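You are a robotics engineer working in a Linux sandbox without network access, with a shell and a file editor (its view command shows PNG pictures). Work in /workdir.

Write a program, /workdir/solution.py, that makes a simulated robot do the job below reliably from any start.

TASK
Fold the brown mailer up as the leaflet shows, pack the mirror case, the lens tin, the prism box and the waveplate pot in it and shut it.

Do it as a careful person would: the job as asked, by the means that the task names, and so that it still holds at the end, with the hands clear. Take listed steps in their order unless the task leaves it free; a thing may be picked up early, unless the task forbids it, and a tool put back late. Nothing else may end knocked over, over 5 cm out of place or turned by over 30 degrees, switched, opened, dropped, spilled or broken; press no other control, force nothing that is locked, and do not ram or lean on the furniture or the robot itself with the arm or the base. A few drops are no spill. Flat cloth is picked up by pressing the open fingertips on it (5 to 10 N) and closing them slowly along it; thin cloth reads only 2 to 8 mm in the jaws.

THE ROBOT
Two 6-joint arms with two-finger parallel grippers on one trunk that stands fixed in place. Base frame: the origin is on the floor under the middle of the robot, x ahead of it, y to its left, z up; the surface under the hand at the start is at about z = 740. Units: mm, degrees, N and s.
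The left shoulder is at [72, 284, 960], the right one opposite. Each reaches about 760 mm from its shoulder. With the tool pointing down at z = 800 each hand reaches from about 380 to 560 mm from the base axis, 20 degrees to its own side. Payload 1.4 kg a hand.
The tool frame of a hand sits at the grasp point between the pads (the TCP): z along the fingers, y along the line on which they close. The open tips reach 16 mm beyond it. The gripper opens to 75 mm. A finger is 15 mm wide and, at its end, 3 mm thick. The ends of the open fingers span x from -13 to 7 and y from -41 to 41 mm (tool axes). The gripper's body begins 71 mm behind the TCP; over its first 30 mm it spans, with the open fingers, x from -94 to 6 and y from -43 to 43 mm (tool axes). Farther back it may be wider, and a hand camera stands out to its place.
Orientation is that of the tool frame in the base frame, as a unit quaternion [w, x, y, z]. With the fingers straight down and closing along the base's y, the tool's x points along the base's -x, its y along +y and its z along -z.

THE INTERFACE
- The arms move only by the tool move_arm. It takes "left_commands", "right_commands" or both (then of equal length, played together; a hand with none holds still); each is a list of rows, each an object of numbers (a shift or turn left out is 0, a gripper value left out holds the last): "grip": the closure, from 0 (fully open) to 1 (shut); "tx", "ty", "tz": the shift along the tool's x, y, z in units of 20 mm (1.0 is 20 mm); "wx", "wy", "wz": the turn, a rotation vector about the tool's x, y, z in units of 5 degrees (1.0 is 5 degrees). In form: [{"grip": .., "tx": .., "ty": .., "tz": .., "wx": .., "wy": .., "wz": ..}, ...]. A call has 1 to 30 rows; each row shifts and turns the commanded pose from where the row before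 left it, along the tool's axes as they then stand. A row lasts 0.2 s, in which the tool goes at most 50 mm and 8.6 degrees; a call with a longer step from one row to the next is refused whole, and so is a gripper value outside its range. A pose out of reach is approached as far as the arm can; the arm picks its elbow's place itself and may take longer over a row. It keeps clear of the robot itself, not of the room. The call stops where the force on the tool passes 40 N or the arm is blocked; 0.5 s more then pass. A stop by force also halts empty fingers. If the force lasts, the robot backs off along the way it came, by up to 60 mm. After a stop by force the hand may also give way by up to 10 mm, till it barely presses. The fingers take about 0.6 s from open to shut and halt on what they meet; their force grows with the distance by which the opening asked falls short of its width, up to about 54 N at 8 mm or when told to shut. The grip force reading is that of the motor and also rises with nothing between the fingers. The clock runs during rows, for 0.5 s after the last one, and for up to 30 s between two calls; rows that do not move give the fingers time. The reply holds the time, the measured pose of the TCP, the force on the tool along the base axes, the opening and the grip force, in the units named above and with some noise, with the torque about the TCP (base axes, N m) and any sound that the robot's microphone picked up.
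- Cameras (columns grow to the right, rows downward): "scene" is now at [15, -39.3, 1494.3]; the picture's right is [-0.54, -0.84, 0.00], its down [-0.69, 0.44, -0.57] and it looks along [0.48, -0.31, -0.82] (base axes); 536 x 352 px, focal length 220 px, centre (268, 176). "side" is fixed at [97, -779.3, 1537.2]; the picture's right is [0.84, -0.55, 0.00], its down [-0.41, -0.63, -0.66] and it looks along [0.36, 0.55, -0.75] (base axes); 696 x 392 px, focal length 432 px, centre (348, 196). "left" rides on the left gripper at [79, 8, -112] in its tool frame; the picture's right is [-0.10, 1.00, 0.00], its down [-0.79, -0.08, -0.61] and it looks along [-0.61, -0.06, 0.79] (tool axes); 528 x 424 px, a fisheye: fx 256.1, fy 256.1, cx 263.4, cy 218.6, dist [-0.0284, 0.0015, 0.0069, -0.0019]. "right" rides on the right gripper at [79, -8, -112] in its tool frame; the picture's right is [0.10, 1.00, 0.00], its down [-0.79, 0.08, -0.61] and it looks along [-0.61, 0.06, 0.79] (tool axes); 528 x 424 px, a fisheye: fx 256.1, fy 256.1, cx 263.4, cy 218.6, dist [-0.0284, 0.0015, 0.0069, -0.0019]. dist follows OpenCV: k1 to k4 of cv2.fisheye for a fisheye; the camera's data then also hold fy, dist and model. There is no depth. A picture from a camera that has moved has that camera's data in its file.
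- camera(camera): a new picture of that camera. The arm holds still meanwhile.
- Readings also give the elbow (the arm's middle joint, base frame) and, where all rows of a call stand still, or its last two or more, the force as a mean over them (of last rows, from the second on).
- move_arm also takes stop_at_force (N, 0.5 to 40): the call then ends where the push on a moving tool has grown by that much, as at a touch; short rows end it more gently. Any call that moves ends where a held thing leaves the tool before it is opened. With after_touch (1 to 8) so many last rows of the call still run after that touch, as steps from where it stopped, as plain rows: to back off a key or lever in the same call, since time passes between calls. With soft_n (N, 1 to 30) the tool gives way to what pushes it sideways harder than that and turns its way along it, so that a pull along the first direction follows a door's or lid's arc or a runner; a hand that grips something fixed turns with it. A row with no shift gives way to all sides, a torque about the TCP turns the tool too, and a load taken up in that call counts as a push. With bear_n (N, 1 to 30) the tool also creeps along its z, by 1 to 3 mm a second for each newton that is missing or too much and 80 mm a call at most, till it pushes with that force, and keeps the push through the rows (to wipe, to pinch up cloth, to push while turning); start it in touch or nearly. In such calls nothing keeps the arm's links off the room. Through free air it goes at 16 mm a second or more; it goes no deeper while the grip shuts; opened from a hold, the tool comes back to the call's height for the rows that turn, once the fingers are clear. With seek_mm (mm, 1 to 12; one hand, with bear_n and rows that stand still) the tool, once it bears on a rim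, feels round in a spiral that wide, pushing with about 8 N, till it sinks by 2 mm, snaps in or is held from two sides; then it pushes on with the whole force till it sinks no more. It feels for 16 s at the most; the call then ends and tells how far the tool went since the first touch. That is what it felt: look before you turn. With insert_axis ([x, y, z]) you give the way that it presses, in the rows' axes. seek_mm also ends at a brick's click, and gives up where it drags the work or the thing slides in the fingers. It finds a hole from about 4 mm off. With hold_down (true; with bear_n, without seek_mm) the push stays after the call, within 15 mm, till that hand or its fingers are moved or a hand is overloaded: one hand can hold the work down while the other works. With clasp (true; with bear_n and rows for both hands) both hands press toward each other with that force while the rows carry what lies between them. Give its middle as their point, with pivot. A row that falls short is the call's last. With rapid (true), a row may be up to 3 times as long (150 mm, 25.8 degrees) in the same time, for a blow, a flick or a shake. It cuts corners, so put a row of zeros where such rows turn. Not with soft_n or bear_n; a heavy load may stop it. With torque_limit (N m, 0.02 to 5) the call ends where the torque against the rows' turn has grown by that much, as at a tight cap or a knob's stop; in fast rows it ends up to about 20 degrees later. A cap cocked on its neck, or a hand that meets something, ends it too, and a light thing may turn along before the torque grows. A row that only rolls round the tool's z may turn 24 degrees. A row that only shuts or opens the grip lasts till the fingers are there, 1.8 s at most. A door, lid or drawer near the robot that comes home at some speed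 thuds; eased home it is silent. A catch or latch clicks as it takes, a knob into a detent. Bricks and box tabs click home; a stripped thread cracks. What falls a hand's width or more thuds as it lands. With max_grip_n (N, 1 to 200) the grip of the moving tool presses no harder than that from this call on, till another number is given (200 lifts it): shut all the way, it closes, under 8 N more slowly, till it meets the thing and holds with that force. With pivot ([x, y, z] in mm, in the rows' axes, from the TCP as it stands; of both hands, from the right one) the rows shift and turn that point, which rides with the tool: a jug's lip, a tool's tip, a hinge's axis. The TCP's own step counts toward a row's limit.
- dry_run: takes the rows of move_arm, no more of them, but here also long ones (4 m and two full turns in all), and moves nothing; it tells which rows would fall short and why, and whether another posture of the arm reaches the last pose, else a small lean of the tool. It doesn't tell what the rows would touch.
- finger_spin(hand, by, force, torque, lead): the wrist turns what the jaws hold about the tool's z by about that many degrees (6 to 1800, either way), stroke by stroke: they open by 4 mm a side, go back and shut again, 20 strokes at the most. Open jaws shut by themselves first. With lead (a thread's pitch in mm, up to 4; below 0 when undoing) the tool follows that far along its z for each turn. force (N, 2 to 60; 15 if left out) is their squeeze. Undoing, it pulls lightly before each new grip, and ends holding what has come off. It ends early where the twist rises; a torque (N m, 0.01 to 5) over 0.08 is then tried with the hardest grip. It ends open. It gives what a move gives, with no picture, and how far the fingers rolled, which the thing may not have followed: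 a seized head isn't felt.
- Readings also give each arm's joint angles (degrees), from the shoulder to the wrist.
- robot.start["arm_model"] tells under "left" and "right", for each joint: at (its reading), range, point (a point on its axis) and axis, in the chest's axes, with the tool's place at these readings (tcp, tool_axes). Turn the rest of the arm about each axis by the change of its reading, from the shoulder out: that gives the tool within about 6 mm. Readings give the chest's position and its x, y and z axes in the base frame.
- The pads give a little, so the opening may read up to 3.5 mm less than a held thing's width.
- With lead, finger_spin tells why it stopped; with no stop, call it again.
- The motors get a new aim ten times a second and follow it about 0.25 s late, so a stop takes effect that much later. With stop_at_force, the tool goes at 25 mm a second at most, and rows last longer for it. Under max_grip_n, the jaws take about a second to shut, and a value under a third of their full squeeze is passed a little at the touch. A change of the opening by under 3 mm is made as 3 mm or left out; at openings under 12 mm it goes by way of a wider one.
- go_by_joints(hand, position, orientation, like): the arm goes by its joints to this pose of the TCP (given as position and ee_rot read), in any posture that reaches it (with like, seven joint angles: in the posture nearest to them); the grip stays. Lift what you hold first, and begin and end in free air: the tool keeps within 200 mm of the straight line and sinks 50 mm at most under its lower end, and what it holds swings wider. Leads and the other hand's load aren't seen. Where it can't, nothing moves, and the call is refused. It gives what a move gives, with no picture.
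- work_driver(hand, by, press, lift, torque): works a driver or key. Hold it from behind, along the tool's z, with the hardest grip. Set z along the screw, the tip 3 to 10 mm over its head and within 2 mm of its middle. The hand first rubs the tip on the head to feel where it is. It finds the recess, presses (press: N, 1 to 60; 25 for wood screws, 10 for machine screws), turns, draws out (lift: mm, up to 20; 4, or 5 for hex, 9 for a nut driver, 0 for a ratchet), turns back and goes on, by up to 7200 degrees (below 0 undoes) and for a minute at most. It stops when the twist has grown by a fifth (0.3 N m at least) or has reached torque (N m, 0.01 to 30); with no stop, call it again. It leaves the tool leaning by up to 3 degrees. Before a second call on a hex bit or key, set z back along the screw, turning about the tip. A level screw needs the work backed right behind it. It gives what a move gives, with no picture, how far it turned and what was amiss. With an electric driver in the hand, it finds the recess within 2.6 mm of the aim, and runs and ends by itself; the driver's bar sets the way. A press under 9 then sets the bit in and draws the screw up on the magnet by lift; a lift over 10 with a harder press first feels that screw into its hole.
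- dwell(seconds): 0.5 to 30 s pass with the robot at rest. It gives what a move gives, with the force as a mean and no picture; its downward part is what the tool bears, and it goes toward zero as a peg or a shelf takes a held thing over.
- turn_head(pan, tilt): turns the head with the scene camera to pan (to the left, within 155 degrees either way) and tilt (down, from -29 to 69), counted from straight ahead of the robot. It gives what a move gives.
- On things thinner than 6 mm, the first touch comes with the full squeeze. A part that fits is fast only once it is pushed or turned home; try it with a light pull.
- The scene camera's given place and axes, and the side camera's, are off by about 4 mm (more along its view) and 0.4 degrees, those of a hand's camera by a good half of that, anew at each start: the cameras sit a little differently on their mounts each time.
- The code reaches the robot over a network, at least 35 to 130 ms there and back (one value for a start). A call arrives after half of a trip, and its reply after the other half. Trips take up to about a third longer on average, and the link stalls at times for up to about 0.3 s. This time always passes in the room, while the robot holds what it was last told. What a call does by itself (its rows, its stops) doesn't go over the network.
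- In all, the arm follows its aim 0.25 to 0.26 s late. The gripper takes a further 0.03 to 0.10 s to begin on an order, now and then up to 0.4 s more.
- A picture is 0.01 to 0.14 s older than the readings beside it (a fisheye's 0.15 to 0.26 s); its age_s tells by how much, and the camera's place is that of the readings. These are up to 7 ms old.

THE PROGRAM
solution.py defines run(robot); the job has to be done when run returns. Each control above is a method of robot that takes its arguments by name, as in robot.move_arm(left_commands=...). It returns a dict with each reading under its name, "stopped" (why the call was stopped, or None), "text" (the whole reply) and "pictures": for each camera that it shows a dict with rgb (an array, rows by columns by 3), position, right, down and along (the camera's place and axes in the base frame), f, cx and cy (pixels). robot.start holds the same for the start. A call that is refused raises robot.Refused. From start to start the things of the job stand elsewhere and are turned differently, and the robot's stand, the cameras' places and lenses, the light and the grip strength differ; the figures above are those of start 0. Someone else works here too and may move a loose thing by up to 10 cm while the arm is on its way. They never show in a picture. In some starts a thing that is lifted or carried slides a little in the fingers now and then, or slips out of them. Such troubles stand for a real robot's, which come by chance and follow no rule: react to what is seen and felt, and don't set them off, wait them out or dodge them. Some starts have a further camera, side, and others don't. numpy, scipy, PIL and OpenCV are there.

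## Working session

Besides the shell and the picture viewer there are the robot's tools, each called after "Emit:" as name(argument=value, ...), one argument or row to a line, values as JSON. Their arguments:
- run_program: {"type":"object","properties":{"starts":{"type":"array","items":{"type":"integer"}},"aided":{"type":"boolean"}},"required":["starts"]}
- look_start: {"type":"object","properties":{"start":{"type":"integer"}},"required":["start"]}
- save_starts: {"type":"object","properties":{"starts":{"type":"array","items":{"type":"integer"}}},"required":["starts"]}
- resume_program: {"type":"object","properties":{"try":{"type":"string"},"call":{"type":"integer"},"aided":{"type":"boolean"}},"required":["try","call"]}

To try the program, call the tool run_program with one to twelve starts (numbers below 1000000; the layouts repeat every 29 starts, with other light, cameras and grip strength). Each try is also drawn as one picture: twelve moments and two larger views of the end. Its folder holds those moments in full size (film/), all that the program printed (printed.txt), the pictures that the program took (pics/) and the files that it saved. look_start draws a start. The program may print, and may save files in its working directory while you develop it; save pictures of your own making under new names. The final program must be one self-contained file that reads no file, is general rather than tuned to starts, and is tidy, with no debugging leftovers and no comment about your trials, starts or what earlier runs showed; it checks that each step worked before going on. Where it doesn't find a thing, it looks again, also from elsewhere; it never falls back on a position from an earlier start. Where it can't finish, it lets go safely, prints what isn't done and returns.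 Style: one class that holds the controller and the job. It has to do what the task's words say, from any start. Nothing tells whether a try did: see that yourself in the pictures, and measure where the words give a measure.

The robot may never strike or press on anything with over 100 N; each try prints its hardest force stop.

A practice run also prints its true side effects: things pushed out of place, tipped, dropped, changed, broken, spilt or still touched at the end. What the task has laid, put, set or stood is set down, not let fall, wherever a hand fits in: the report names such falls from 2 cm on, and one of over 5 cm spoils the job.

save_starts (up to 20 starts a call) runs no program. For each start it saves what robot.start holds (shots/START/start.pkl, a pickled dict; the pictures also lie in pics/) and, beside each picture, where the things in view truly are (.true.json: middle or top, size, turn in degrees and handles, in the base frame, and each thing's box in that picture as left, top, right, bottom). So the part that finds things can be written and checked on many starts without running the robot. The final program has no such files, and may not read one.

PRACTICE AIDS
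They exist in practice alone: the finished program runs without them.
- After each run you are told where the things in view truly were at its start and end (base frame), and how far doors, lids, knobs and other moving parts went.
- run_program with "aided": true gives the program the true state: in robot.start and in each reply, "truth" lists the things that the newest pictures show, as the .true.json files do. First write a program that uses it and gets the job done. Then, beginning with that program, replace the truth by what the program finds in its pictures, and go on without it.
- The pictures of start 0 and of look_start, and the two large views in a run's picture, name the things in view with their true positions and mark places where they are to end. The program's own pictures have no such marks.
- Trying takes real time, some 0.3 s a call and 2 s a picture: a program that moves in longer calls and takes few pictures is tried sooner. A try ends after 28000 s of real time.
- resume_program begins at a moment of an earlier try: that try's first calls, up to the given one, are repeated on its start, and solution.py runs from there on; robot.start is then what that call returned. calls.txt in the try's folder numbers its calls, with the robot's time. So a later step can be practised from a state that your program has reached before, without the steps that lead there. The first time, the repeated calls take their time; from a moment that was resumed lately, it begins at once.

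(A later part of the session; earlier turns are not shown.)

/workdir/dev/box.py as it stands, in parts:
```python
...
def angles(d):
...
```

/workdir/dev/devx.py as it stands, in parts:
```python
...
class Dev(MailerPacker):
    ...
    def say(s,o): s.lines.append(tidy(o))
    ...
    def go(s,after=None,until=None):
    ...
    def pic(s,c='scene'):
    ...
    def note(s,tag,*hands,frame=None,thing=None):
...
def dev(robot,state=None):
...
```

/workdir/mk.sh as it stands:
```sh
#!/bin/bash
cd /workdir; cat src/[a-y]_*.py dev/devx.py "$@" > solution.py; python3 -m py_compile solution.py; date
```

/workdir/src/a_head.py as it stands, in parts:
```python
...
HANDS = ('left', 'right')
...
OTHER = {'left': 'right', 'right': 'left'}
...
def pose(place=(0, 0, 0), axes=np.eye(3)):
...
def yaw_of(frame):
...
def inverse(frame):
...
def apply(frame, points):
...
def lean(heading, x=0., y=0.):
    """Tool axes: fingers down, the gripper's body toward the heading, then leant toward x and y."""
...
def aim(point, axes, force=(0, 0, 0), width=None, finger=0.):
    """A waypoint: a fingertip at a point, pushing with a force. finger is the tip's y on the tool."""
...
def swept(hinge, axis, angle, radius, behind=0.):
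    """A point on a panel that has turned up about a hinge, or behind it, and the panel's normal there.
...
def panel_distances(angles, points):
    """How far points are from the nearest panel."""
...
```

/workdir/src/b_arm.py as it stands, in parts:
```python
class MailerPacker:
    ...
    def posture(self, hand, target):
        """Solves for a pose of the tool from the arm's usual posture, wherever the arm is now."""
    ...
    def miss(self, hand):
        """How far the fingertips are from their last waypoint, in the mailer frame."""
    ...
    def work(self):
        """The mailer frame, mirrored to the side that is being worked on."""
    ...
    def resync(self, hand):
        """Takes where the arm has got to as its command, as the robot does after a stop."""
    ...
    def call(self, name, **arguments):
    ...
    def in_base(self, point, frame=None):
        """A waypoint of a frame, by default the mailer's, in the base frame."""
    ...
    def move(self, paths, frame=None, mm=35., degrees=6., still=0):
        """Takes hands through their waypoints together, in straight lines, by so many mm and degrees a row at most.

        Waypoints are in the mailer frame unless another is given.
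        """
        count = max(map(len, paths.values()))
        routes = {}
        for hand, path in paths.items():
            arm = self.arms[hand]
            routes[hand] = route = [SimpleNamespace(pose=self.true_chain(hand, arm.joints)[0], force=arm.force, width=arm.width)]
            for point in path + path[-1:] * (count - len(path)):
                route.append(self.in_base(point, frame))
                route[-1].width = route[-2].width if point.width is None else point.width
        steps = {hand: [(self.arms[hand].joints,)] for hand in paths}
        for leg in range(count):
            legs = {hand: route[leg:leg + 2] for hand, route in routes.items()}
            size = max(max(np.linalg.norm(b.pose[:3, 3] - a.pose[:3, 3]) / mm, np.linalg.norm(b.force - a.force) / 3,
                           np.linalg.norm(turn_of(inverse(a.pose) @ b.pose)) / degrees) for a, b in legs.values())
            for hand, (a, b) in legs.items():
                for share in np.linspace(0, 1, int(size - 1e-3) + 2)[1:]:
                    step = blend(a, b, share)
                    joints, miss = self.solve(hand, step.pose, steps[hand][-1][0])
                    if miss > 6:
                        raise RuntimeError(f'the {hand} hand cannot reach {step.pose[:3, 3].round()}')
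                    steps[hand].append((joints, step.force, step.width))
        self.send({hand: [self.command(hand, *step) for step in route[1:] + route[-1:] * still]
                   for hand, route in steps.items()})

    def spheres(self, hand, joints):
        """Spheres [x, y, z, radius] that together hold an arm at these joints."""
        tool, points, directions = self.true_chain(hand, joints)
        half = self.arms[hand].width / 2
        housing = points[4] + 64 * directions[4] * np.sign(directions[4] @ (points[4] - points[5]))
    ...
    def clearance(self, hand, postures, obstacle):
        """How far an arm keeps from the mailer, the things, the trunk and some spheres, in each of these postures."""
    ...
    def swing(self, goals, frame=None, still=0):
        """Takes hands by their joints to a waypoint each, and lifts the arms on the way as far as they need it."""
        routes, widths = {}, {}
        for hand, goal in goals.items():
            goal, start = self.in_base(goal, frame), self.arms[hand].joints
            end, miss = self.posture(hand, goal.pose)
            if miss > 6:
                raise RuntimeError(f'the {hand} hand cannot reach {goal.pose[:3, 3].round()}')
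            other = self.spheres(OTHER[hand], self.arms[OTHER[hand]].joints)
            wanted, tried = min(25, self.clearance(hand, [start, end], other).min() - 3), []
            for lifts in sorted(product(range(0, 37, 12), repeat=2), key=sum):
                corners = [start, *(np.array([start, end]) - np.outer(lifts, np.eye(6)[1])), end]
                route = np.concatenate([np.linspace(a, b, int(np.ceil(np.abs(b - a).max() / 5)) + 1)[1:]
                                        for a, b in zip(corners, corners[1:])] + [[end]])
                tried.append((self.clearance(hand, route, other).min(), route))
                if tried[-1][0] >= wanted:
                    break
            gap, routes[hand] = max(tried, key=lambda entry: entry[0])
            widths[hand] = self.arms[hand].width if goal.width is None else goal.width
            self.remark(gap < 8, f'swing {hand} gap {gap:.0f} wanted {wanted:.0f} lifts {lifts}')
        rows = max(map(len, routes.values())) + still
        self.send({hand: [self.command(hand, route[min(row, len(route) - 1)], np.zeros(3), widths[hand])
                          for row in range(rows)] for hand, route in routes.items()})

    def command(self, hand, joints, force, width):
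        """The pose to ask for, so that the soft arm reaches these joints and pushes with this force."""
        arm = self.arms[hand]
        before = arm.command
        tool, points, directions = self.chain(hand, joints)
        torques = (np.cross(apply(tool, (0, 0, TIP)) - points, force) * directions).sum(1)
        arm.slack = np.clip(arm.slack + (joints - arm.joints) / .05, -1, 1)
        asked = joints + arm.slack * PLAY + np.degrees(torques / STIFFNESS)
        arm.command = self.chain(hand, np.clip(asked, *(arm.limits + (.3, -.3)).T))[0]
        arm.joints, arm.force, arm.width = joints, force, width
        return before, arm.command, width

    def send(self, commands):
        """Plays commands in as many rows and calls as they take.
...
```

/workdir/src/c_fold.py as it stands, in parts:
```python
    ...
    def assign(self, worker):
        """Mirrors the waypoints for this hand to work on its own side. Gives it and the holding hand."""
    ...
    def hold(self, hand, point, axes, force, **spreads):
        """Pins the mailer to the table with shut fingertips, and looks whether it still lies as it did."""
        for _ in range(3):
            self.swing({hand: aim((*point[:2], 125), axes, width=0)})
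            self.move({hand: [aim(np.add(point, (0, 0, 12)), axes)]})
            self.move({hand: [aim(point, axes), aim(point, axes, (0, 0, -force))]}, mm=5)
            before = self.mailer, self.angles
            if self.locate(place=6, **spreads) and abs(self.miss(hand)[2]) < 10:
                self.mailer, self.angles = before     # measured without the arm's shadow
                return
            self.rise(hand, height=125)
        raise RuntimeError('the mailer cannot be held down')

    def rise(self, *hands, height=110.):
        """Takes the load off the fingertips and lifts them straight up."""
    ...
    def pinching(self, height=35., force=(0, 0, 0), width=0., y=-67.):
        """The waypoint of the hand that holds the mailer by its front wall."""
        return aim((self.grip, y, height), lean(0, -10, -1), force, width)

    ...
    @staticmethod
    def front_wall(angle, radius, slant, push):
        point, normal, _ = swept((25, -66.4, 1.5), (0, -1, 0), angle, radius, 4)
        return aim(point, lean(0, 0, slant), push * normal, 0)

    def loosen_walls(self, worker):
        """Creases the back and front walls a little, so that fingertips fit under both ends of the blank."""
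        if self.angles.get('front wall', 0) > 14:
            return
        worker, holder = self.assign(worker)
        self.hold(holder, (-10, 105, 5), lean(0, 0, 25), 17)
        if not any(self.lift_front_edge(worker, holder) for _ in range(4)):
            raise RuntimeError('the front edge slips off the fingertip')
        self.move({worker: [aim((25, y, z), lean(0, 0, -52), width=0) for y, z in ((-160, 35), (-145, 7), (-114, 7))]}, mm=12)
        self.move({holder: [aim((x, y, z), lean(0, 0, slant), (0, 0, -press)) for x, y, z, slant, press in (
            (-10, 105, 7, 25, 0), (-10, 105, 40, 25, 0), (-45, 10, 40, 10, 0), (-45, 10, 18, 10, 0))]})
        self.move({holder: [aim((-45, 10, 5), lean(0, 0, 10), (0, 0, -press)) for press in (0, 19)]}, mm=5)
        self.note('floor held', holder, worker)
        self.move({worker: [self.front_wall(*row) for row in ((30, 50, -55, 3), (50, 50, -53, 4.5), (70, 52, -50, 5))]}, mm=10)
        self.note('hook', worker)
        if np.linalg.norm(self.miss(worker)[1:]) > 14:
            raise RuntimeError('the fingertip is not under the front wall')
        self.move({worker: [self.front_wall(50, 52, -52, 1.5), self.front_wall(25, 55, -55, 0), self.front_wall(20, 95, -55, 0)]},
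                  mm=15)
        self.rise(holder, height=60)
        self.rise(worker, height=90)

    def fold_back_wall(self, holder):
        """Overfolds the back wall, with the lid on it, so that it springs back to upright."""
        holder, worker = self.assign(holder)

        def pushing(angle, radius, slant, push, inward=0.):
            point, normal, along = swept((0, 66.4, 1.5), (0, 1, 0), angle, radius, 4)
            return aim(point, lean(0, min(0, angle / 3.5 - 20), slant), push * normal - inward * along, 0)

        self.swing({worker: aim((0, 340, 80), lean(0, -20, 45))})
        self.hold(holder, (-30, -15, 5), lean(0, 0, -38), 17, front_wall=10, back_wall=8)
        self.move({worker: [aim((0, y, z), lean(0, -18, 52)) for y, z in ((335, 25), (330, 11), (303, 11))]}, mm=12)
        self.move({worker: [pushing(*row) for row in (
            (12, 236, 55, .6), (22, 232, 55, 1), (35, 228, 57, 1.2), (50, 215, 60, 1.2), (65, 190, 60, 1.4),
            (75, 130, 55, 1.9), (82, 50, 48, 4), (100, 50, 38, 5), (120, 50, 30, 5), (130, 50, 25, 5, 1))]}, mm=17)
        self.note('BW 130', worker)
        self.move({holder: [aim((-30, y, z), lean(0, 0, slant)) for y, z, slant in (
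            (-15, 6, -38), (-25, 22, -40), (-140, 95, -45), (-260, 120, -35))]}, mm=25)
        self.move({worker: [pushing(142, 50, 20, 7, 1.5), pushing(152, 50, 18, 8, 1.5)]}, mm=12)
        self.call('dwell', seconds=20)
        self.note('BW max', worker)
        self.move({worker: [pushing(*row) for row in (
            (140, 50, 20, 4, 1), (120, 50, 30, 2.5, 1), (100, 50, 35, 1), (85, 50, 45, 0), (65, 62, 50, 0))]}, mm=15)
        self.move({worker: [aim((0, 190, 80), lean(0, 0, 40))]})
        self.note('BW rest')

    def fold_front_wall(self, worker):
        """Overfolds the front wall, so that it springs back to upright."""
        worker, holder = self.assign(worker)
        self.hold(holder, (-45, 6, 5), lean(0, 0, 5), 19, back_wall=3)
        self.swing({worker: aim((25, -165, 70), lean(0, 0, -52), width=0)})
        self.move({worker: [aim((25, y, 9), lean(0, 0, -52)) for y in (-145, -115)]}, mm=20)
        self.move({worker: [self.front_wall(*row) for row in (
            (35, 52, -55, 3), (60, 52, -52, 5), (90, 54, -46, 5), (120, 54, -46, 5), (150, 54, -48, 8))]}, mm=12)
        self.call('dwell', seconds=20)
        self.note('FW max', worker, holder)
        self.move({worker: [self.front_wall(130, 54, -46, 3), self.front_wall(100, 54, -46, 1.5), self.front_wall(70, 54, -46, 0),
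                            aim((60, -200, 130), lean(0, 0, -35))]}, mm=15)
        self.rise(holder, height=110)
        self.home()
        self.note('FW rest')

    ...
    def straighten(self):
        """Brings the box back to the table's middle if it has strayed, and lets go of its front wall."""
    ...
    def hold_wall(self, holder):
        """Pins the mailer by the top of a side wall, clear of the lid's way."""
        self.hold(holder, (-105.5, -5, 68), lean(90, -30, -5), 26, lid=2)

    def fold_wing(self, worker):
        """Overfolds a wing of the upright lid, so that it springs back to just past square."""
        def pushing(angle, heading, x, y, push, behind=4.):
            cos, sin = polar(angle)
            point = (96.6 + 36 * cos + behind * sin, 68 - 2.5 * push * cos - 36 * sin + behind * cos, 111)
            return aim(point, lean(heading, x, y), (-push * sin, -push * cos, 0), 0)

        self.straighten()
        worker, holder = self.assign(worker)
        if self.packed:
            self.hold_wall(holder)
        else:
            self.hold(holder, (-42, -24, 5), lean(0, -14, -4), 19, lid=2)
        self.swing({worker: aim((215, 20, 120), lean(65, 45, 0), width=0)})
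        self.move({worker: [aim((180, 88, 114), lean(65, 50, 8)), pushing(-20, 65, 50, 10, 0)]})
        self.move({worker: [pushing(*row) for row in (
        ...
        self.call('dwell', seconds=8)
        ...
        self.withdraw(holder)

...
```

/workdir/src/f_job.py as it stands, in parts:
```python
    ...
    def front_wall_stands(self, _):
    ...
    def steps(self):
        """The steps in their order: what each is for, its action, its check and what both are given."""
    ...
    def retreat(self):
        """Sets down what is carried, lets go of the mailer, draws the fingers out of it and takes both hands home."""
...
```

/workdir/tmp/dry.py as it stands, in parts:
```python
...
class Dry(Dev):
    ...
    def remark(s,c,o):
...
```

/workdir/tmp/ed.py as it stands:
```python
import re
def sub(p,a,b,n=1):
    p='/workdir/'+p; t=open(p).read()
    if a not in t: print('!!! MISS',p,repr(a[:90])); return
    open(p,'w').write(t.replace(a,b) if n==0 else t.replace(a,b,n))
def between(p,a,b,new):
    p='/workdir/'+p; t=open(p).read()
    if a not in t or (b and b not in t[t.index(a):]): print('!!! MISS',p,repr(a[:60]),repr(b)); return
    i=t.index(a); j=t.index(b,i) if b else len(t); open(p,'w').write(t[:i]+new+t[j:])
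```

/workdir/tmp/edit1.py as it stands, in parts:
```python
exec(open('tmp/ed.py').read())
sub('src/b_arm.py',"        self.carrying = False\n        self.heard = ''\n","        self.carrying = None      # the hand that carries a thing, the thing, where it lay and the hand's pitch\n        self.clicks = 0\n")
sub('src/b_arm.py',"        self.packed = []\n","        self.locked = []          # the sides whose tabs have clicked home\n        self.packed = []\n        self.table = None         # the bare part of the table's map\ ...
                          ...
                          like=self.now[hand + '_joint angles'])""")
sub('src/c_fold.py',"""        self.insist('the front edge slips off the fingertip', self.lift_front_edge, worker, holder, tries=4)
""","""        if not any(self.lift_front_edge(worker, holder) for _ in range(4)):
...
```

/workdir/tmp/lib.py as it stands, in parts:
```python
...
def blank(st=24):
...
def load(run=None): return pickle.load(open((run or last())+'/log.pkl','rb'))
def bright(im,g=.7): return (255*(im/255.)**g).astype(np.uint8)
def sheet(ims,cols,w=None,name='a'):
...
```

```bash
cd /workdir && cat > tmp/e1.py <<'E'
exec(open('/workdir/tmp/ed.py').read())
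# wall hold
sub('src/c_fold.py','''            self.move({hand: [aim(np.add(point, (0, 0, 12)), axes)]})
''','''            self.move({hand: [aim(np.add(point, (0, 0, 12)), axes)]})
''')
sub('src/c_fold.py',"self.hold(holder, (-105.5, -5, 68), lean(90, -30, -5), 26, lid=2)","self.hold(holder, (-101.5, -3, 68), lean(90, -30, -5), 24, lid=2)")
sub('src/c_fold.py','''        self.straighten()
        worker, holder = self.assign(worker)
        self.hold_wall(holder)
        self.swing({worker: aim((200, 60, 280)''','''        if self.angles['lid'] < 15:
            self.straighten()
        worker, holder = self.assign(worker)
        self.hold_wall(holder)
        self.swing({worker: aim((200, 60, 280)''')
sub('src/b_arm.py','''                   for hand, route in steps.items()})

    def spheres''','''                   for hand, route in steps.items()})
        for hand in set(HANDS) - set(paths):
            if self.arms[hand].force[2] < -12 and np.linalg.norm(self.miss(hand)) > 28:
                raise RuntimeError(f'the {hand} hand has lost its hold')

    def spheres''')
between('src/c_fold.py','''        self.move({worker: [self.front_wall(*row) for row in (
            (35, 52, -55, 3)''','''        self.call('dwell', seconds=20)
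        self.note('FW max\'''','''        rest = max(20, self.angles['front wall'])
        self.move({worker: [self.front_wall(angle, radius, slant, push * np.clip((angle + 10) / rest - 1, 0, 1))
                            for angle, radius, slant, push in (
            (35, 52, -55, 3), (60, 52, -52, 5), (90, 52, -46, 5), (120, 53, -46, 5), (150, 54, -48, 8))]}, mm=12)
''')
E
python3 tmp/e1.py; cat > dev/t.py <<'E'
def job(robot):
    s=dev(robot,'runs/070_start7/4')
    worker, holder = s.assign(s.first)
    s.hold(holder, (-45, 6, 5), lean(0, 0, 5), 19, back_wall=3)
    s.swing({worker: aim((25, -165, 70), lean(0, 0, -52), width=0)})
    s.move({worker: [aim((25, y, 9), lean(0, 0, -52)) for y in (-145, -115)]}, mm=20)
    try:
        for row in ((35, 52, -55, 3), (60, 52, -52, 5), (90, 54, -46, 5), (105, 54, -46, 5), (120, 54, -46, 5),(130, 54, -47, 6)):
            s.move({worker:[s.front_wall(*row)]},mm=12); s.note(f'row {row[0]}',worker,holder)
            if row[0]>100: s.pic('scene'); s.pic('side'); s.pic(holder)
    except RuntimeError as e: s.say(str(e)); s.pic('scene'); s.pic('side')
    s.retreat(); s.front_wall_stands(0)
    s.go(4,5)
E
./mk.sh dev/t.py; ls shots/7/pics
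```

```text
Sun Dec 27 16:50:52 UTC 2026
000_left.json
000_left.png
000_left.true.json
000_right.json
000_right.png
000_right.true.json
000_scene.json
000_scene.png
000_scene.true.json
000_side.json
000_side.png
000_side.true.json
```

Emit:
resume_program(
  try="070_start7",
  call=187,
  aided=true,
)

```text
start 7: the program ran to its end; ended at 478 s after 89 calls; force stops 0; side effects: none; picture: runs/071_start7/film.png
truly, at the start (base frame, mm): brown mailer middle [325.0, -87.0, 741.0], turned -95.0 degrees; mirror case middle [441.0, 304.0, 749.0], turned -98.0 degrees; brown mailer inside top [329.0, -87.0, 743.0], turned -95.0 degrees; lens tin middle [351.0, 282.0, 749.0], turned -175.0 degrees; prism box middle [318.0, -484.0, 749.0], turned 102.0 degrees; waveplate pot middle [517.0, -318.0, 749.0], turned -139.0 degrees; brown mailer left front ear middle [240.0, 55.0, 741.0], turned to -0.0 degrees (shut 90.0, open 0.0); brown mailer left outer wall middle [337.0, 52.0, 741.0], turned to 0.0 degrees (shut 90.0, open 0.0); brown mailer left wall top middle [340.0, 87.0, 741.0], turned to 0.0 degrees (shut 90.0, open 0.0); brown mailer left inner wall middle [342.0, 121.0, 741.0], turned to 0.0 degrees (shut 90.0, open 0.0); brown mailer front wall middle [227.0, -79.0, 741.0], turned to 0.0 degrees (shut 90.0, open 0.0); brown mailer right outer wall middle [313.0, -227.0, 741.0], turned to 0.0 degrees (shut 90.0, open 0.0); brown mailer right front ear middle [217.0, -213.0, 741.0], turned to -0.0 degrees (shut 90.0, open 0.0); brown mailer right wall top middle [310.0, -261.0, 741.0], turned to 0.0 degrees (shut 90.0, open 0.0); brown mailer right inner wall middle [307.0, -295.0, 741.0], turned to 0.0 degrees (shut 90.0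, open 0.0); brown mailer left back ear middle [433.0, 39.0, 741.0], turned to 0.0 degrees (shut 90.0, open 0.0)
truly, at the end (base frame, mm): brown mailer middle [346.0, 140.0, 741.0], turned 170.0 degrees; mirror case middle [453.0, 399.0, 749.0], turned -75.0 degrees; brown mailer inside top [346.0, 136.0, 743.0], turned 170.0 degrees; lens tin middle [372.0, 433.0, 749.0], turned -146.0 degrees; prism box middle [318.0, -484.0, 749.0], turned 102.0 degrees; waveplate pot middle [491.0, -409.0, 749.0], turned -151.0 degrees; brown mailer right front ear middle [229.0, 248.0, 765.0], turned to -0.1 degrees (shut 90.0, open 0.0); brown mailer front wall middle [362.0, 225.0, 766.0], turned to 51.6 degrees (shut 90.0, open 0.0); brown mailer tuck flap middle [344.0, 129.0, 955.0], turned to -0.4 degrees (shut 90.0, open 0.0); brown mailer right lid wing middle [221.0, 127.0, 867.0], turned to 0.1 degrees (shut 90.0, open 0.0); brown mailer right wall top middle [174.0, 171.0, 742.0], turned to -0.1 degrees (shut 90.0, open 0.0); brown mailer right outer wall middle [209.0, 165.0, 742.0], turned to 0.1 degrees (shut 90.0, open 0.0); brown mailer right inner wall middle [140.0, 177.0, 742.0], turned to -0.2 degrees (shut 90.0, open 0.0); brown mailer lid middle [340.0, 105.0, 866.0], turned to 2.9 degrees (shut 90.0, open 0.0); brown mailer left front ear middle [494.0, 200.0, 765.0], turned to 0.0 degrees (shut 90.0, open 0.0); brown mailer right back ear middle [208.0, 83.0, 776.0], turned to -45.0 degrees (shut 90.0, open 0.0)
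truly, parts that move: brown mailer left front ear turns from 90 (shut) to 0 (open) degrees: -0 at the start, -0 to 0.1 on the way, 0 at the end; brown mailer left outer wall turns from 90 (shut) to 0 (open) degrees: 0 at the start, 0 to 0.7 on the way, 0 at the end; brown mailer left wall top turns from 90 (shut) to 0 (open) degrees: 0 at the start, -0.1 to 0.2 on the way, -0 at the end; brown mailer left inner wall turns from 90 (shut) to 0 (open) degrees: 0 at the start, 0 to 0.1 on the way, 0 at the end; brown mailer front wall turns from 90 (shut) to 0 (open) degrees: 0 at the start, 0 to 132 on the way, 51.6 at the end; brown mailer right outer wall turns from 90 (shut) to 0 (open) degrees: 0 at the start, 0 to 0.9 on the way, 0.1 at the end; brown mailer right front ear turns from 90 (shut) to 0 (open) degrees: -0 at the start, -0.1 to -0 on the way, -0.1 at the end; brown mailer right wall top turns from 90 (shut) to 0 (open) degrees: 0 at the start, -1.2 to 0 on the way, -0.1 at the end
Trying to stand the front wall up: the mailer is not to be seen as it should be
Trying to stand the front wall up: the mailer is not to be seen as it should be
Trying to stand the front wall up: the mailer is not to be seen as it should be
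Trying to stand the front wall up: the mailer is not to be seen as it should be
ABORT #274 RuntimeError('could not stand the front wall up') go:1854
```

```bash
cd /workdir && cut -c1-240 runs/071_start7/notes.txt | head -50; ls runs/071_start7/pics | head -30
```

```text
 ! swing right gap 7 wanted 4 lifts (12, 36)
 fit 0.94 BW~87(86) #191 d=-2,-0,0
row 35 #194 d=-1,0,0 FW=42 | l [24 -108 30] e[-1 3 2] F[0 1 -4] w0.0 | r [-46 2 8] e[-1 -4 3] F[1 -1 22] w0.0
row 60 #195 d=-1,0,0 FW=63 | l [22 -93 41] e[-3 3 -3] F[3 -4 -5] w0.0 | r [-46 2 8] e[-1 -4 3] F[1 -2 21] w0.0
row 90 #196 d=-1,0,-1 FW=90 | l [22 -71 49] e[-3 0 -6] F[0 -2 -1] w0.0 | r [-46 2 8] e[-1 -4 3] F[1 -1 21] w0.0
row 105 #197 d=-1,0,-1 FW=105 | l [25 -57 51] e[0 0 -4] F[-1 -5 1] w0.0 | r [-46 2 8] e[-1 -4 3] F[0 -1 22] w0.0
row 120 #201 d=-1,0,-1 FW=120 | l [25 -43 46] e[0 0 -4] F[-2 -4 2] w0.0 | r [-46 2 8] e[-1 -4 3] F[0 -1 21] w0.0
row 130 #205 d=-1,0,-1 FW=132 | l [25 -34 40] e[0 1 -5] F[0 -3 2] w0.0 | r [-46 2 8] e[-1 -4 3] F[1 -2 21] w0.0
 ! swing right gap 4 wanted -1 lifts (24, 0)
 fit 0.93 w664/555/476 FW~68(68) BW~85(86) LID~1(2) #218 d=0,-1,-1 FW=68
 ! swing right gap -19 wanted -22 lifts (0, 12)
 fit 0.66 w2435/1992 BW~97(150) #222 d=-24,59,-23 BW=150 LBE=-30 RBE=-30
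 fit 0.66 w2579/2008 BW~97(152) #223 d=-29,60,-23 BW=152 LBE=-37 RBE=-37
MISHAP stand the front wall up: the mailer is not to be seen as it should be #223 d=6,-21,-7
 fit 0.84 w2041/1467/1848/1626/1372/1580 FW~60(58) BW~94(108) LID~-1(2) #232 d=1,-0,0 FW=58 BW=108
RETRY stand the front wall up #232
 ! swing right gap -31 wanted -34 lifts (0, 12)
 fit 0.66 w3361/1861 BW~89(163) #236 d=-59,77,-26 FW=32 BW=163 LID=9 LBE=-77 RBE=-77
 fit 0.66 w3402/1835 BW~89(163) #237 d=-59,77,-26 LBE=-79 RBE=-79
MISHAP stand the front wall up: the mailer is not to be seen as it should be #237 d=5,-2,-1
 ! swing right gap -23 wanted -27 lifts (12, 0)
 fit 0.87 w1513/1518/1787/1057/1018/1393 FW~53(52) BW~104(110) LID~-1(3) #246 d=-1,-1,0 FW=52 BW=110 LID=3 LBE=-77 RBE=-44
RETRY stand the front wall up #246
 ! swing right gap -46 wanted -49 lifts (0, 0)
 fit 0.64 w3421/2127 BW~113(163) #250 d=-48,69,-37 FW=45 BW=163 RBE=-78
 fit 0.64 w2826/2156 BW~113(163) #251 d=-47,69,-37 LBE=-79
MISHAP stand the front wall up: the mailer is not to be seen as it should be #251 d=8,-6,-2
 ! swing right gap -14 wanted -45 lifts (0, 0)
 fit 0.86 w1167/1138/1170/1094/1029/1167 FW~51(52) BW~107(109) LID~-4(3) #260 d=0,-2,0 FW=52 BW=109 LBE=-45 RBE=-45
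RETRY stand the front wall up #260
 ! swing right gap -43 wanted -46 lifts (0, 0)
 fit 0.64 w2366/2060 BW~108(163) #264 d=-38,62,-38 FW=46 BW=163 LBE=-78 RBE=-78
 fit 0.64 w2443/2049 BW~108(163) #265 d=-36,62,-37
MISHAP stand the front wall up: the mailer is not to be seen as it should be #265 d=10,-9,-2
 ! swing right gap -15 wanted -42 lifts (0, 0)
 fit 0.86 w978/1070/1226 FW~53(52) BW~108(109) LID~-5(3) #274 d=0,-2,0 FW=52 BW=109 LBE=-45 RBE=-45
RETRY stand the front wall up #274
ABORT #274 RuntimeError('could not stand the front wall up') go:1854
end #276 d=0,-2,-0
223_scene.json
223_scene.png
227_scene.json
227_scene.png
234_scene.json
234_scene.png
235_side.json
235_side.png
236_right.json
236_right.png
238_scene.json
238_scene.png
239_side.json
239_side.png
240_right.json
240_right.png
242_scene.json
242_scene.png
243_side.json
243_side.png
244_right.json
244_right.png
254_scene.json
254_scene.png
258_scene.json
258_scene.png
259_scene.json
259_scene.png
268_scene.json
268_scene.png
```

```bash
cd /workdir && python3 - <<'E'
exec(open('/workdir/tmp/lib.py').read())
L=load('runs/071_start7'); s=blank(7)
for c in (191,218,219):
    e=[e for e in L if e['call']==c][0]; s.now=e['now']
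    for h in HANDS: s.arms[h].errors=e['errors'][h]; s.arms[h].width=0; s.resync(h)
    s.mailer,s.angles=e['fits'][-1][4] if 'fits' in e else (e['mailer'],e['angles']); s.side=-1
    print(c,{k:round(v) for k,v in s.angles.items()},np.r_[s.mailer[:2,3],yaw_of(s.mailer)])
    g=s.in_base(aim((-45,6,125),lean(0,0,5),width=0)); q=s.posture('right',g.pose)[0]
    sp=s.spheres('right',q); d=panel_distances(s.angles,apply(inverse(s.mailer),sp[:,:3]))-sp[:,3]
    i=d.argmin(); print(q,d.min(),i//7,i%7,apply(inverse(s.work()),sp[i,:3]))
E
python3 - <<'E'
exec(open('/workdir/tmp/lib.py').read())
ims=[cv2.imread(f'/workdir/runs/071_start7/pics/{n}.png')[...,::-1] for n in ('242_scene','243_side','244_right','258_scene')]
ims[0]=ims[0][60:260,130:430]; ims[3]=ims[3][60:260,130:430]; ims[1]=ims[1][20:300,150:570]
sheet([bright(i) for i in ims],2,640)
E
```

```text
191 {'front wall': 30, 'back wall': 87, 'left back ear': -10, 'right back ear': -10, 'lid': 2} [ 391.9   37.6 -165.5]
[43.9 44.2 65.4 66.4 84.4 25.1] 3.4985114591208486 4 6 [ -1.   15.7 235.6]
218 {'front wall': 68, 'back wall': 85, 'left back ear': -10, 'right back ear': -10, 'lid': 1, 'left front ear': -2, 'right front ear': -2} [ 394.2   37.6 -165.8]
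[43.7 44.7 64.6 66.7 84.4 25.3] 11.578711670842083 4 6 [ -1.   15.7 235.6]
219 {'front wall': 68, 'back wall': 85, 'left back ear': -10, 'right back ear': -10, 'lid': 1, 'left front ear': -2, 'right front ear': -2} [ 394.2   37.6 -165.8]
[43.7 44.7 64.6 66.7 84.4 25.3] 11.578711670842083 4 6 [ -1.   15.7 235.6]
```

View /workdir/tmp/a.png

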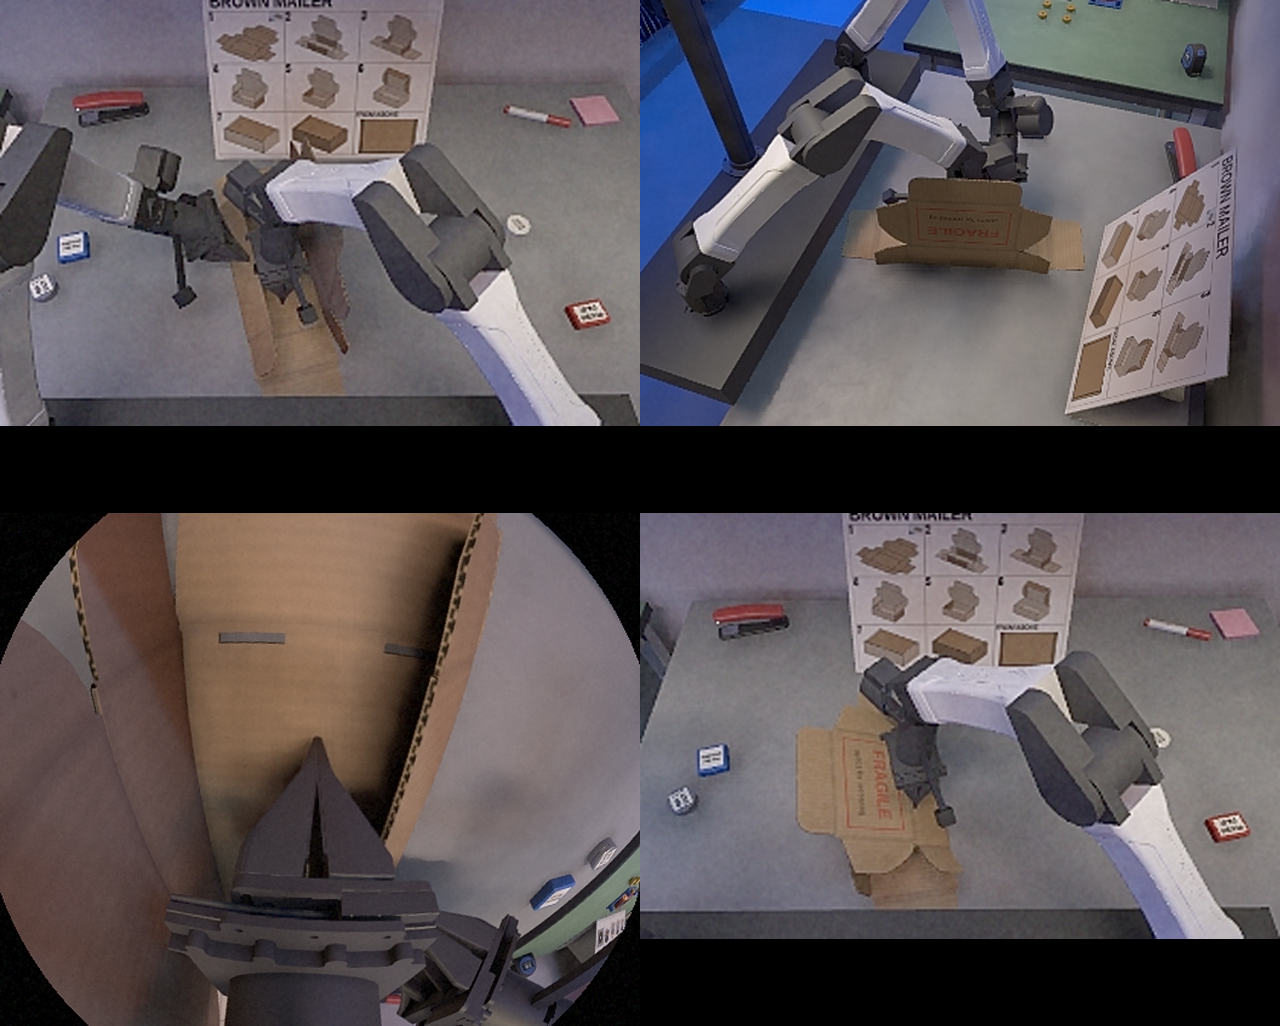

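```bash
cd /workdir && cat > tmp/e1.py <<'E'
exec(open('/workdir/tmp/ed.py').read())
between('src/b_arm.py','''        routes, widths = {}, {}
''','''    def command(''','''        routes = {}
        for hand, goal in goals.items():
            arm, goal = self.arms[hand], self.in_base(goal, frame)
            start, (end, miss) = arm.joints, self.posture(hand, goal.pose)
            if miss > 6:
                raise RuntimeError(f'the {hand} hand cannot reach {goal.pose[:3, 3].round()}')
            arm.width = arm.width if goal.width is None else goal.width
            other = self.spheres(OTHER[hand], self.arms[OTHER[hand]].joints)
            wanted, risk = np.clip(self.clearance(hand, [start, end], other).min() - 3, 4, 25), np.inf
            for lifts in sorted(product(range(0, 37, 12), repeat=2), key=sum):
                corners = [start, *(np.array([start, end]) - np.outer(lifts, np.eye(6)[1])), end]
                route = np.concatenate([np.linspace(a, b, int(np.ceil(np.abs(b - a).max() / 5)) + 1)[1:]
                                        for a, b in zip(corners, corners[1:])] + [[end]])
                gaps = self.clearance(hand, route, other)
                if gaps.min() >= wanted or np.exp(-gaps / 5).sum() < risk:
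                    routes[hand], risk = route, np.exp(-gaps / 5).sum()
                if gaps.min() >= wanted:
                    break
            self.remark(risk > .5, f'swing {hand} risk {risk:.1f} ends {self.clearance(hand, [start, end], other).round()}')
        rows = max(map(len, routes.values())) + still
        self.send({hand: [self.command(hand, route[min(row, len(route) - 1)], np.zeros(3), self.arms[hand].width)
                          for row in range(rows)] for hand, route in routes.items()})

''')
sub('src/c_fold.py','''    def front_wall(angle, radius, slant, push):
        point, normal, _ = swept((25, -66.4, 1.5), (0, -1, 0), angle, radius, 4)''','''    def front_wall(angle, radius, slant, push):
        point, normal, _ = swept((35, -66.4, 1.5), (0, -1, 0), angle, radius, 4)''')
sub('src/c_fold.py',"aim((25, y, z), lean(0, 0, -52), width=0) for y, z in ((-160, 35)","aim((35, y, z), lean(0, 0, -52), width=0) for y, z in ((-160, 35)")
between('src/c_fold.py','''        self.hold(holder, (-45, 6, 5), lean(0, 0, 5), 19, back_wall=3)''','''        self.rise(holder, height=110)''','''        self.hold(holder, (-50, 8, 5), lean(0, 0, 5), 19, back_wall=3)
        self.swing({worker: aim((35, -165, 70), lean(0, 0, -52), width=0)})
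        self.move({worker: [aim((35, y, 9), lean(0, 0, -52)) for y in (-145, -115)]}, mm=20)
        rest = max(20, self.angles['front wall'])
        self.move({worker: [self.front_wall(angle, radius, -52, push * np.clip((angle + 10) / rest - 1, 0, 1))
                            for angle, radius, push in ((35, 52, 3), (60, 52, 5), (90, 53, 5), (120, 54, 5), (150, 54, 8))]}, mm=12)
        self.call('dwell', seconds=20)
        self.note('FW max', worker, holder)
        self.move({worker: [self.front_wall(angle, 54, -52, push) for angle, push in ((130, 3), (100, 1.5), (70, 0))]
                   + [aim((60, -200, 130), lean(0, 0, -35))]}, mm=15)
''')
E
python3 tmp/e1.py; cat tmp/dry.py | head -60
```

```text
"""runs the folding steps offline on a perfect robot: reach, joint ranges and swing clearances. args: J4 error"""
exec(open('/workdir/tmp/lib.py').read())
import time
SRC=''.join(open(f).read() for f in sorted(glob.glob('/workdir/src/[a-y]_*.py'))).split('\n')
class Dry(Dev):
    def call(s,name,**kw):
        s.calls+=1
        for h,a in s.arms.items():
            T=s.chain(h,a.joints)[0]; x,y,z,w=Rotation.from_matrix(T[:3,:3]).as_quat()
            s.now={**s.now,h+'_position':T[:3,3],h+'_ee_rot':[w,x,y,z],h+'_joint angles':np.insert(a.joints,2,0),h+'_width':max(a.width,2),h+'_finger_force':10}
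        s.clicks+=2; return {'stopped':None,'text':''}
    def tool(s,h): return s.true_chain(h,s.arms[h].joints)[0]
    def locate(s,*o,**k):
        s.angles.update(o[0] if o else {}); return True
    def note(s,*a,**k): a[0].startswith('MISHAP') and print(a[0])
    def remark(s,c,o):
        if c and float(o.split()[3])<0 or '-v' in sys.argv: print('   ',s.calls,sys._getframe(2).f_code.co_name,o)
    def command(s,h,q,f,w):
        r=super().command(h,q,f,w); fr=sys._getframe(1)
        while fr.f_code.co_name in ('<dictcomp>','<listcomp>','move','swing','guide','hold','rise'): fr=fr.f_back
        g=s.trunk_gap(h,s.solve(h,r[1],q,s.chain)[0]); k=(fr.f_code.co_name,fr.f_lineno,h,'trunk')
        if g<30: s.tight[k]=min(s.tight.get(k,(99,)),(round(g),))
        lo,hi=s.safe_range(h); asked=s.solve(h,r[1],q,s.chain)[0]; l,u=s.arms[h].limits.T
        for j in range(6):
            m=min(q[j]-lo[j],hi[j]-q[j]); k=(fr.f_code.co_name,fr.f_lineno,h,j+1)
            if m<2.5 or min(asked[j]-l[j],u[j]-asked[j])<.5: s.tight[k]=min(s.tight.get(k,(99,)),(round(m,1),round(q[j]),round(asked[j])))
        return r
    def keep(s,n): pass
    def put_in(s,n): s.packed.append(n)
    def find_things(s): pass
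    def match_thing(s,*a,**k): return 1,np.zeros(3)
    def look(s,h): return None,None
for first in HANDS:
    class R: start=pickle.load(open('/workdir/shots/24/start.pkl','rb'))
    s=Dry(R); s.tight={}; s.first=first; s.mailer=flat(*SIDEWAYS[first]); e=float(sys.argv[1]) if sys.argv[1:] else 0
    for h,a in s.arms.items(): a.errors[3]=e; a.errors[16:]=-(s.true_chain(h,AHEAD)[0]-s.chain(h,AHEAD)[0])[:3,3]
    s.home(); t=time.time()
    try: s.go(2)
    except RuntimeError as e:
        import traceback; print('ABORT',e,[f'{f.name}:{f.lineno}' for f in traceback.extract_tb(e.__traceback__)])
    print(first,'time',round(time.time()-t),s.calls)
    if first=='right':
        for k,v in s.tight.items(): print('  ',k,[float(x) for x in v],SRC[k[1]-1].strip()[:100])
```

```bash
cd /workdir && sed -i 's/if c and float(o.split()\[3\])<0 or/if c or/' tmp/dry.py && (python3 tmp/dry.py 4 | cut -c1-200 & python3 tmp/dry.py -5 | cut -c1-200 > tmp/o2.txt; wait; echo; cat tmp/o2.txt); cat > dev/t.py <<'E'
def job(robot):
    s=dev(robot,'runs/070_start7/4')
    worker, holder = s.assign(s.first)
    s.hold(holder, (-50, 8, 5), lean(0, 0, 5), 19, back_wall=3)
    s.swing({worker: aim((35, -165, 70), lean(0, 0, -52), width=0)})
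    s.move({worker: [aim((35, y, 9), lean(0, 0, -52)) for y in (-145, -115)]}, mm=20)
    s.move({worker:[s.front_wall(*row) for row in ((35, 52, -52, 1.5), (60, 52, -52, 5), (90, 53, -52, 5), (120, 54, -52, 5),(130, 54, -52, 6))]},mm=12); s.note(f'row',worker,holder)
    s.pic(holder)
    s.retreat(); s.front_wall_stands(0)
    s.go(4,5)
E
./mk.sh dev/t.py
```

```text
    50 home swing right risk 57.0 ends [-20. 142.]
left time 6 239
    50 home swing left risk 57.0 ends [-20. 142.]
right time 5 239
   ('roll_side', 1027, 'right', 'trunk') [26.0] self.move({worker: [squeezing(*row) for row in ((14, 5), (12, 9), (10, 13), (8, 18))]}, mm=1, still=
   ('roll_side', 1027, 'left', 'trunk') [26.0] self.move({worker: [squeezing(*row) for row in ((14, 5), (12, 9), (10, 13), (8, 18))]}, mm=1, still=
   ('shut_lid', 1115, 'left', 4) [0.0, 77.0, 77.0] self.swing({worker: aim((200, 60, 280), lean(150, 40, 0), width=75)})

    50 home swing right risk 50.6 ends [-20. 142.]
left time 5 239
    50 home swing left risk 50.6 ends [-20. 142.]
right time 5 239
   ('fold_wing', 1064, 'right', 4) [1.9, 84.0, 84.0] self.move({worker: [aim((180, 88, 114), lean(65, 50, 8)), pushing(-20, 65, 50, 10, 0)]})
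   ('fold_wing', 1064, 'left', 4) [1.9, 84.0, 85.0] self.move({worker: [aim((180, 88, 114), lean(65, 50, 8)), pushing(-20, 65, 50, 10, 0)]})
   ('fold_tuck', 1086, 'left', 4) [2.4, 84.0, 84.0] self.swing({worker: aim((200, 0, 250), lean(130, 40, 0), width=60)})
   ('fold_tuck', 1095, 'left', 4) [2.0, 84.0, 84.0] self.move({worker: [gripping(-22, 60, 40, 85), aim((220, 20, 230), lean(130, 40, 0))]})
   ('home', 633, 'left', 4) [2.3, 84.0, 83.0] self.swing({hand: aim((240, -SIDE[hand] * 470, 970), lean(-SIDE[hand] * 30), width=75)
   ('shut_lid', 1115, 'left', 4) [0.0, 86.0, 86.0] self.swing({worker: aim((200, 60, 280), lean(150, 40, 0), width=75)})
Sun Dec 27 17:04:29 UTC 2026
```

Emit:
resume_program(
  try="070_start7",
  call=187,
  aided=true,
)

```text
start 7: the program ran to its end; ended at 425 s after 34 calls; force stops 0; side effects: none; picture: runs/072_start7/film.png
truly, at the start (base frame, mm): brown mailer middle [325.0, -87.0, 741.0], turned -95.0 degrees; mirror case middle [441.0, 304.0, 749.0], turned -98.0 degrees; brown mailer inside top [329.0, -87.0, 743.0], turned -95.0 degrees; lens tin middle [351.0, 282.0, 749.0], turned -175.0 degrees; prism box middle [318.0, -484.0, 749.0], turned 102.0 degrees; waveplate pot middle [517.0, -318.0, 749.0], turned -139.0 degrees; brown mailer left front ear middle [240.0, 55.0, 741.0], turned to -0.0 degrees (shut 90.0, open 0.0); brown mailer left outer wall middle [337.0, 52.0, 741.0], turned to 0.0 degrees (shut 90.0, open 0.0); brown mailer left wall top middle [340.0, 87.0, 741.0], turned to 0.0 degrees (shut 90.0, open 0.0); brown mailer left inner wall middle [342.0, 121.0, 741.0], turned to 0.0 degrees (shut 90.0, open 0.0); brown mailer front wall middle [227.0, -79.0, 741.0], turned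 to 0.0 degrees (shut 90.0, open 0.0); brown mailer right outer wall middle [313.0, -227.0, 741.0], turned to 0.0 degrees (shut 90.0, open 0.0); brown mailer right front ear middle [217.0, -213.0, 741.0], turned to -0.0 degrees (shut 90.0, open 0.0); brown mailer right wall top middle [310.0, -261.0, 741.0], turned to 0.0 degrees (shut 90.0, open 0.0); brown mailer right inner wall middle [307.0, -295.0, 741.0], turned to 0.0 degrees (shut 90.0, open 0.0); brown mailer left back ear middle [433.0, 39.0, 741.0], turned to 0.0 degrees (shut 90.0, open 0.0)
truly, at the end (base frame, mm): brown mailer middle [394.0, 38.0, 741.0], turned -166.0 degrees; mirror case middle [453.0, 399.0, 749.0], turned -75.0 degrees; brown mailer inside top [395.0, 34.0, 743.0], turned -166.0 degrees; lens tin middle [372.0, 433.0, 749.0], turned -146.0 degrees; prism box middle [318.0, -484.0, 749.0], turned 102.0 degrees; waveplate pot middle [491.0, -409.0, 749.0], turned -151.0 degrees; brown mailer right lid wing middle [296.0, -66.0, 871.0], turned to 0.2 degrees (shut 90.0, open 0.0); brown mailer front wall middle [377.0, 104.0, 773.0], turned to 87.3 degrees (shut 90.0, open 0.0); brown mailer right front ear middle [246.0, 77.0, 771.0], turned to -13.1 degrees (shut 90.0, open 0.0)
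truly, parts that move: brown mailer left front ear turns from 90 (shut) to 0 (open) degrees: -0 at the start, -27.9 to 0.1 on the way, -13.1 at the end; brown mailer left outer wall turns from 90 (shut) to 0 (open) degrees: 0 at the start, 0 to 0 on the way, 0 at the end; brown mailer left wall top turns from 90 (shut) to 0 (open) degrees: 0 at the start, 0 to 0 on the way, 0 at the end; brown mailer left inner wall turns from 90 (shut) to 0 (open) degrees: 0 at the start, 0 to 0 on the way, 0 at the end; brown mailer front wall turns from 90 (shut) to 0 (open) degrees: 0 at the start, 0 to 146.5 on the way, 87.3 at the end; brown mailer right outer wall turns from 90 (shut) to 0 (open) degrees: 0 at the start, 0 to 0.2 on the way, 0.2 at the end; brown mailer right front ear turns from 90 (shut) to 0 (open) degrees: -0 at the start, -27.9 to -0 on the way, -13.1 at the end; brown mailer right wall top turns from 90 (shut) to 0 (open) degrees: 0 at the start, -0.1 to 0 on the way, -0.1 at the end
DONE 221
```

```bash
cd /workdir && cat > tmp/e1.py <<'E'
exec(open('/workdir/tmp/ed.py').read())
sub('src/b_arm.py','''        routes = {}
        for hand, goal in goals.items():''','''        routes, widths = {}, {}
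        for hand, goal in goals.items():''')
sub('src/b_arm.py','''            arm.width = arm.width if goal.width is None else goal.width
''','''            widths[hand] = arm.width if goal.width is None else goal.width
            arm.width = min(arm.width, widths[hand])
''')
between('src/b_arm.py','''        self.send({hand: [self.command(hand, route[min(row''','''    def command(''','''        self.send({hand: [self.command(hand, joints, np.zeros(3), self.arms[hand].width) for joints in route[:-1]]
                   + [self.command(hand, route[-1], np.zeros(3), widths[hand]) for _ in range(rows - len(route) + 1)]
                   for hand, route in routes.items()})

''')
sub('src/b_arm.py','''"""Takes hands by their joints to a waypoint each, and lifts the arms on the way as far as they need it."""''','''"""Takes hands by their joints to a waypoint each, and lifts the arms on the way as far as they need it.

        Jaws that are to shut do so at the start, and jaws that are to open do so at the end.
        """''')
E
python3 tmp/e1.py; python3 tmp/dry.py 0 | cut -c1-150; cut -c1-230 runs/072_start7/notes.txt; grep -B3 -A3 -E "MISHAP|RETRY" runs/070_start6/notes.txt | grep -v "things {" | cut -c1-230
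```

```text
left time 6 238
right time 6 238
   ('shut_lid', 1120, 'left', 4) [0.0, 81.0, 81.0] self.swing({worker: aim((200, 60, 280), lean(150, 40, 0), width=75)})
 ! swing right risk 0.9 ends [58 5]
 fit 0.94 BW~87(86) #191 d=-2,-0,0
row #194 d=-1,0,-1 FW=131 | l [35 -35 39] e[0 0 -6] F[-2 -4 2] w0.0 | r [-49 4 7] e[1 -4 2] F[2 -2 21] w0.0
 ! swing right risk 383.0 ends [-30 143]
 fit 0.93 w646/522/463 FW~67(67) BW~85(86) LID~1(2) #206 d=-0,-1,-1 FW=67
 fit 0.94 BW~86(85) #210 d=-2,-2,-1 BW=85
FW max #214 d=0,-0,-1 FW=146 LFE=-28 RFE=-28 | l [35 -26 32] e[0 -4 0] F[-2 -6 7] w0.0 | r [-51 3 7] e[-1 -5 2] F[0 -1 22] w0.0
 ! swing right risk 60.9 ends [-21 143]
FW rest #220 d=0,-0,-1 FW=87 LFE=-13 RFE=-13
 fit 0.93 w534/708/735 FW~88(87) BW~85(85) LID~1(2) #221 d=0,-0,-0
== state 5 stand the front wall up call 221
 fit 0.96 #86 d=-0,-0,-0
== state 1 clear the table call 86
 >> 90 stopped in row 12 (left hand): the force on the tool passed its limit at 40 N (the readings are from after the stop); the commanded pose is now the measured one
MISHAP lay the blank out: stopped in row 12 (left hand): the force on the tool passed its limit at 40 N (the readings are from after the stop); the commanded pose is now the measured one #90 d=-17,77,6
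 fit 0.95 #100 d=-0,-1,-1
RETRY lay the blank out #100
guide [-2 0 0] #105 d=-17,108,8 | l [-133 301 4] e[2 4 0] F[2 -1 6] w0.0 | r [58 27 7] e[3 0 3] F[0 -4 8] w0.0
 fit 0.95 #111 d=-0,-1,-1
guide [0 -2 0] #116 d=-3,14,0 | l [-87 206 5] e[0 2 1] F[2 -2 6] w0.0 | r [58 -90 7] e[0 3 3] F[-1 -3 7] w0.0
--
 fit 0.93 LID~-1(-1) #338 d=-1,1,0
wing max #342 d=-1,1,0 LID=-8 LW=172 | l [63 73 113] e[1 5 2] F[0 -2 -1] w0.0
 fit 0.91 w1210/1059/846 LID~-1(-1) LW~-77(103) #346 d=-2,1,0 LID=-1 LW=103
RETRY fold the left wing #346
 fit 0.91 LID~-1(-1) #350 d=-2,1,0
wing max #354 d=-1,1,0 LID=-8 LW=172 | l [64 73 113] e[2 5 2] F[0 -1 -1] w0.0
 fit 0.87 w1011/1036/1168 LID~-2(-1) LW~102(104) #358 d=-1,6,0 LID=-1 LW=104
--
see mirror case 0.78 [-0.5 2.4 -0.9] #439 d=-0,2,0 true-est [-2 -0.5] z749 yaw -68 tilt 0
guide [1 1 -1] #441 d=-0,2,0 | l [-430 22 29] e[1 -2 1] F[0 0 1] w74.9
down #442 d=-0,2,0 | l [398 431 749] e[-1 -1 1] F[0 0 2] w74.9
MISHAP pack the mirror case: the mirror case is not in the fingers #444 d=-0,2,-0
inside prism box 0.69 #459 d=-1,2,-1 LW=88 true-est [0.1 3.3] z752 yaw -1 tilt 0
inside waveplate pot 0.67 #459 d=-1,2,-1 true-est [0.3 3.2] z752 yaw -127 tilt 0
 fit 0.92 LID~-12(-14) TK~55(54) LW~91(88) RW~103(103) #467 d=-0,1,-0
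RETRY pack the mirror case #467
 fit 0.92 LID~-13(-14) TK~55(54) #472 d=-1,1,-1
see mirror case 0.79 [0.4 2.9 -0.9] #474 d=-1,1,-1 true-est [-3.7 0 ] z749 yaw -67 tilt 0
```

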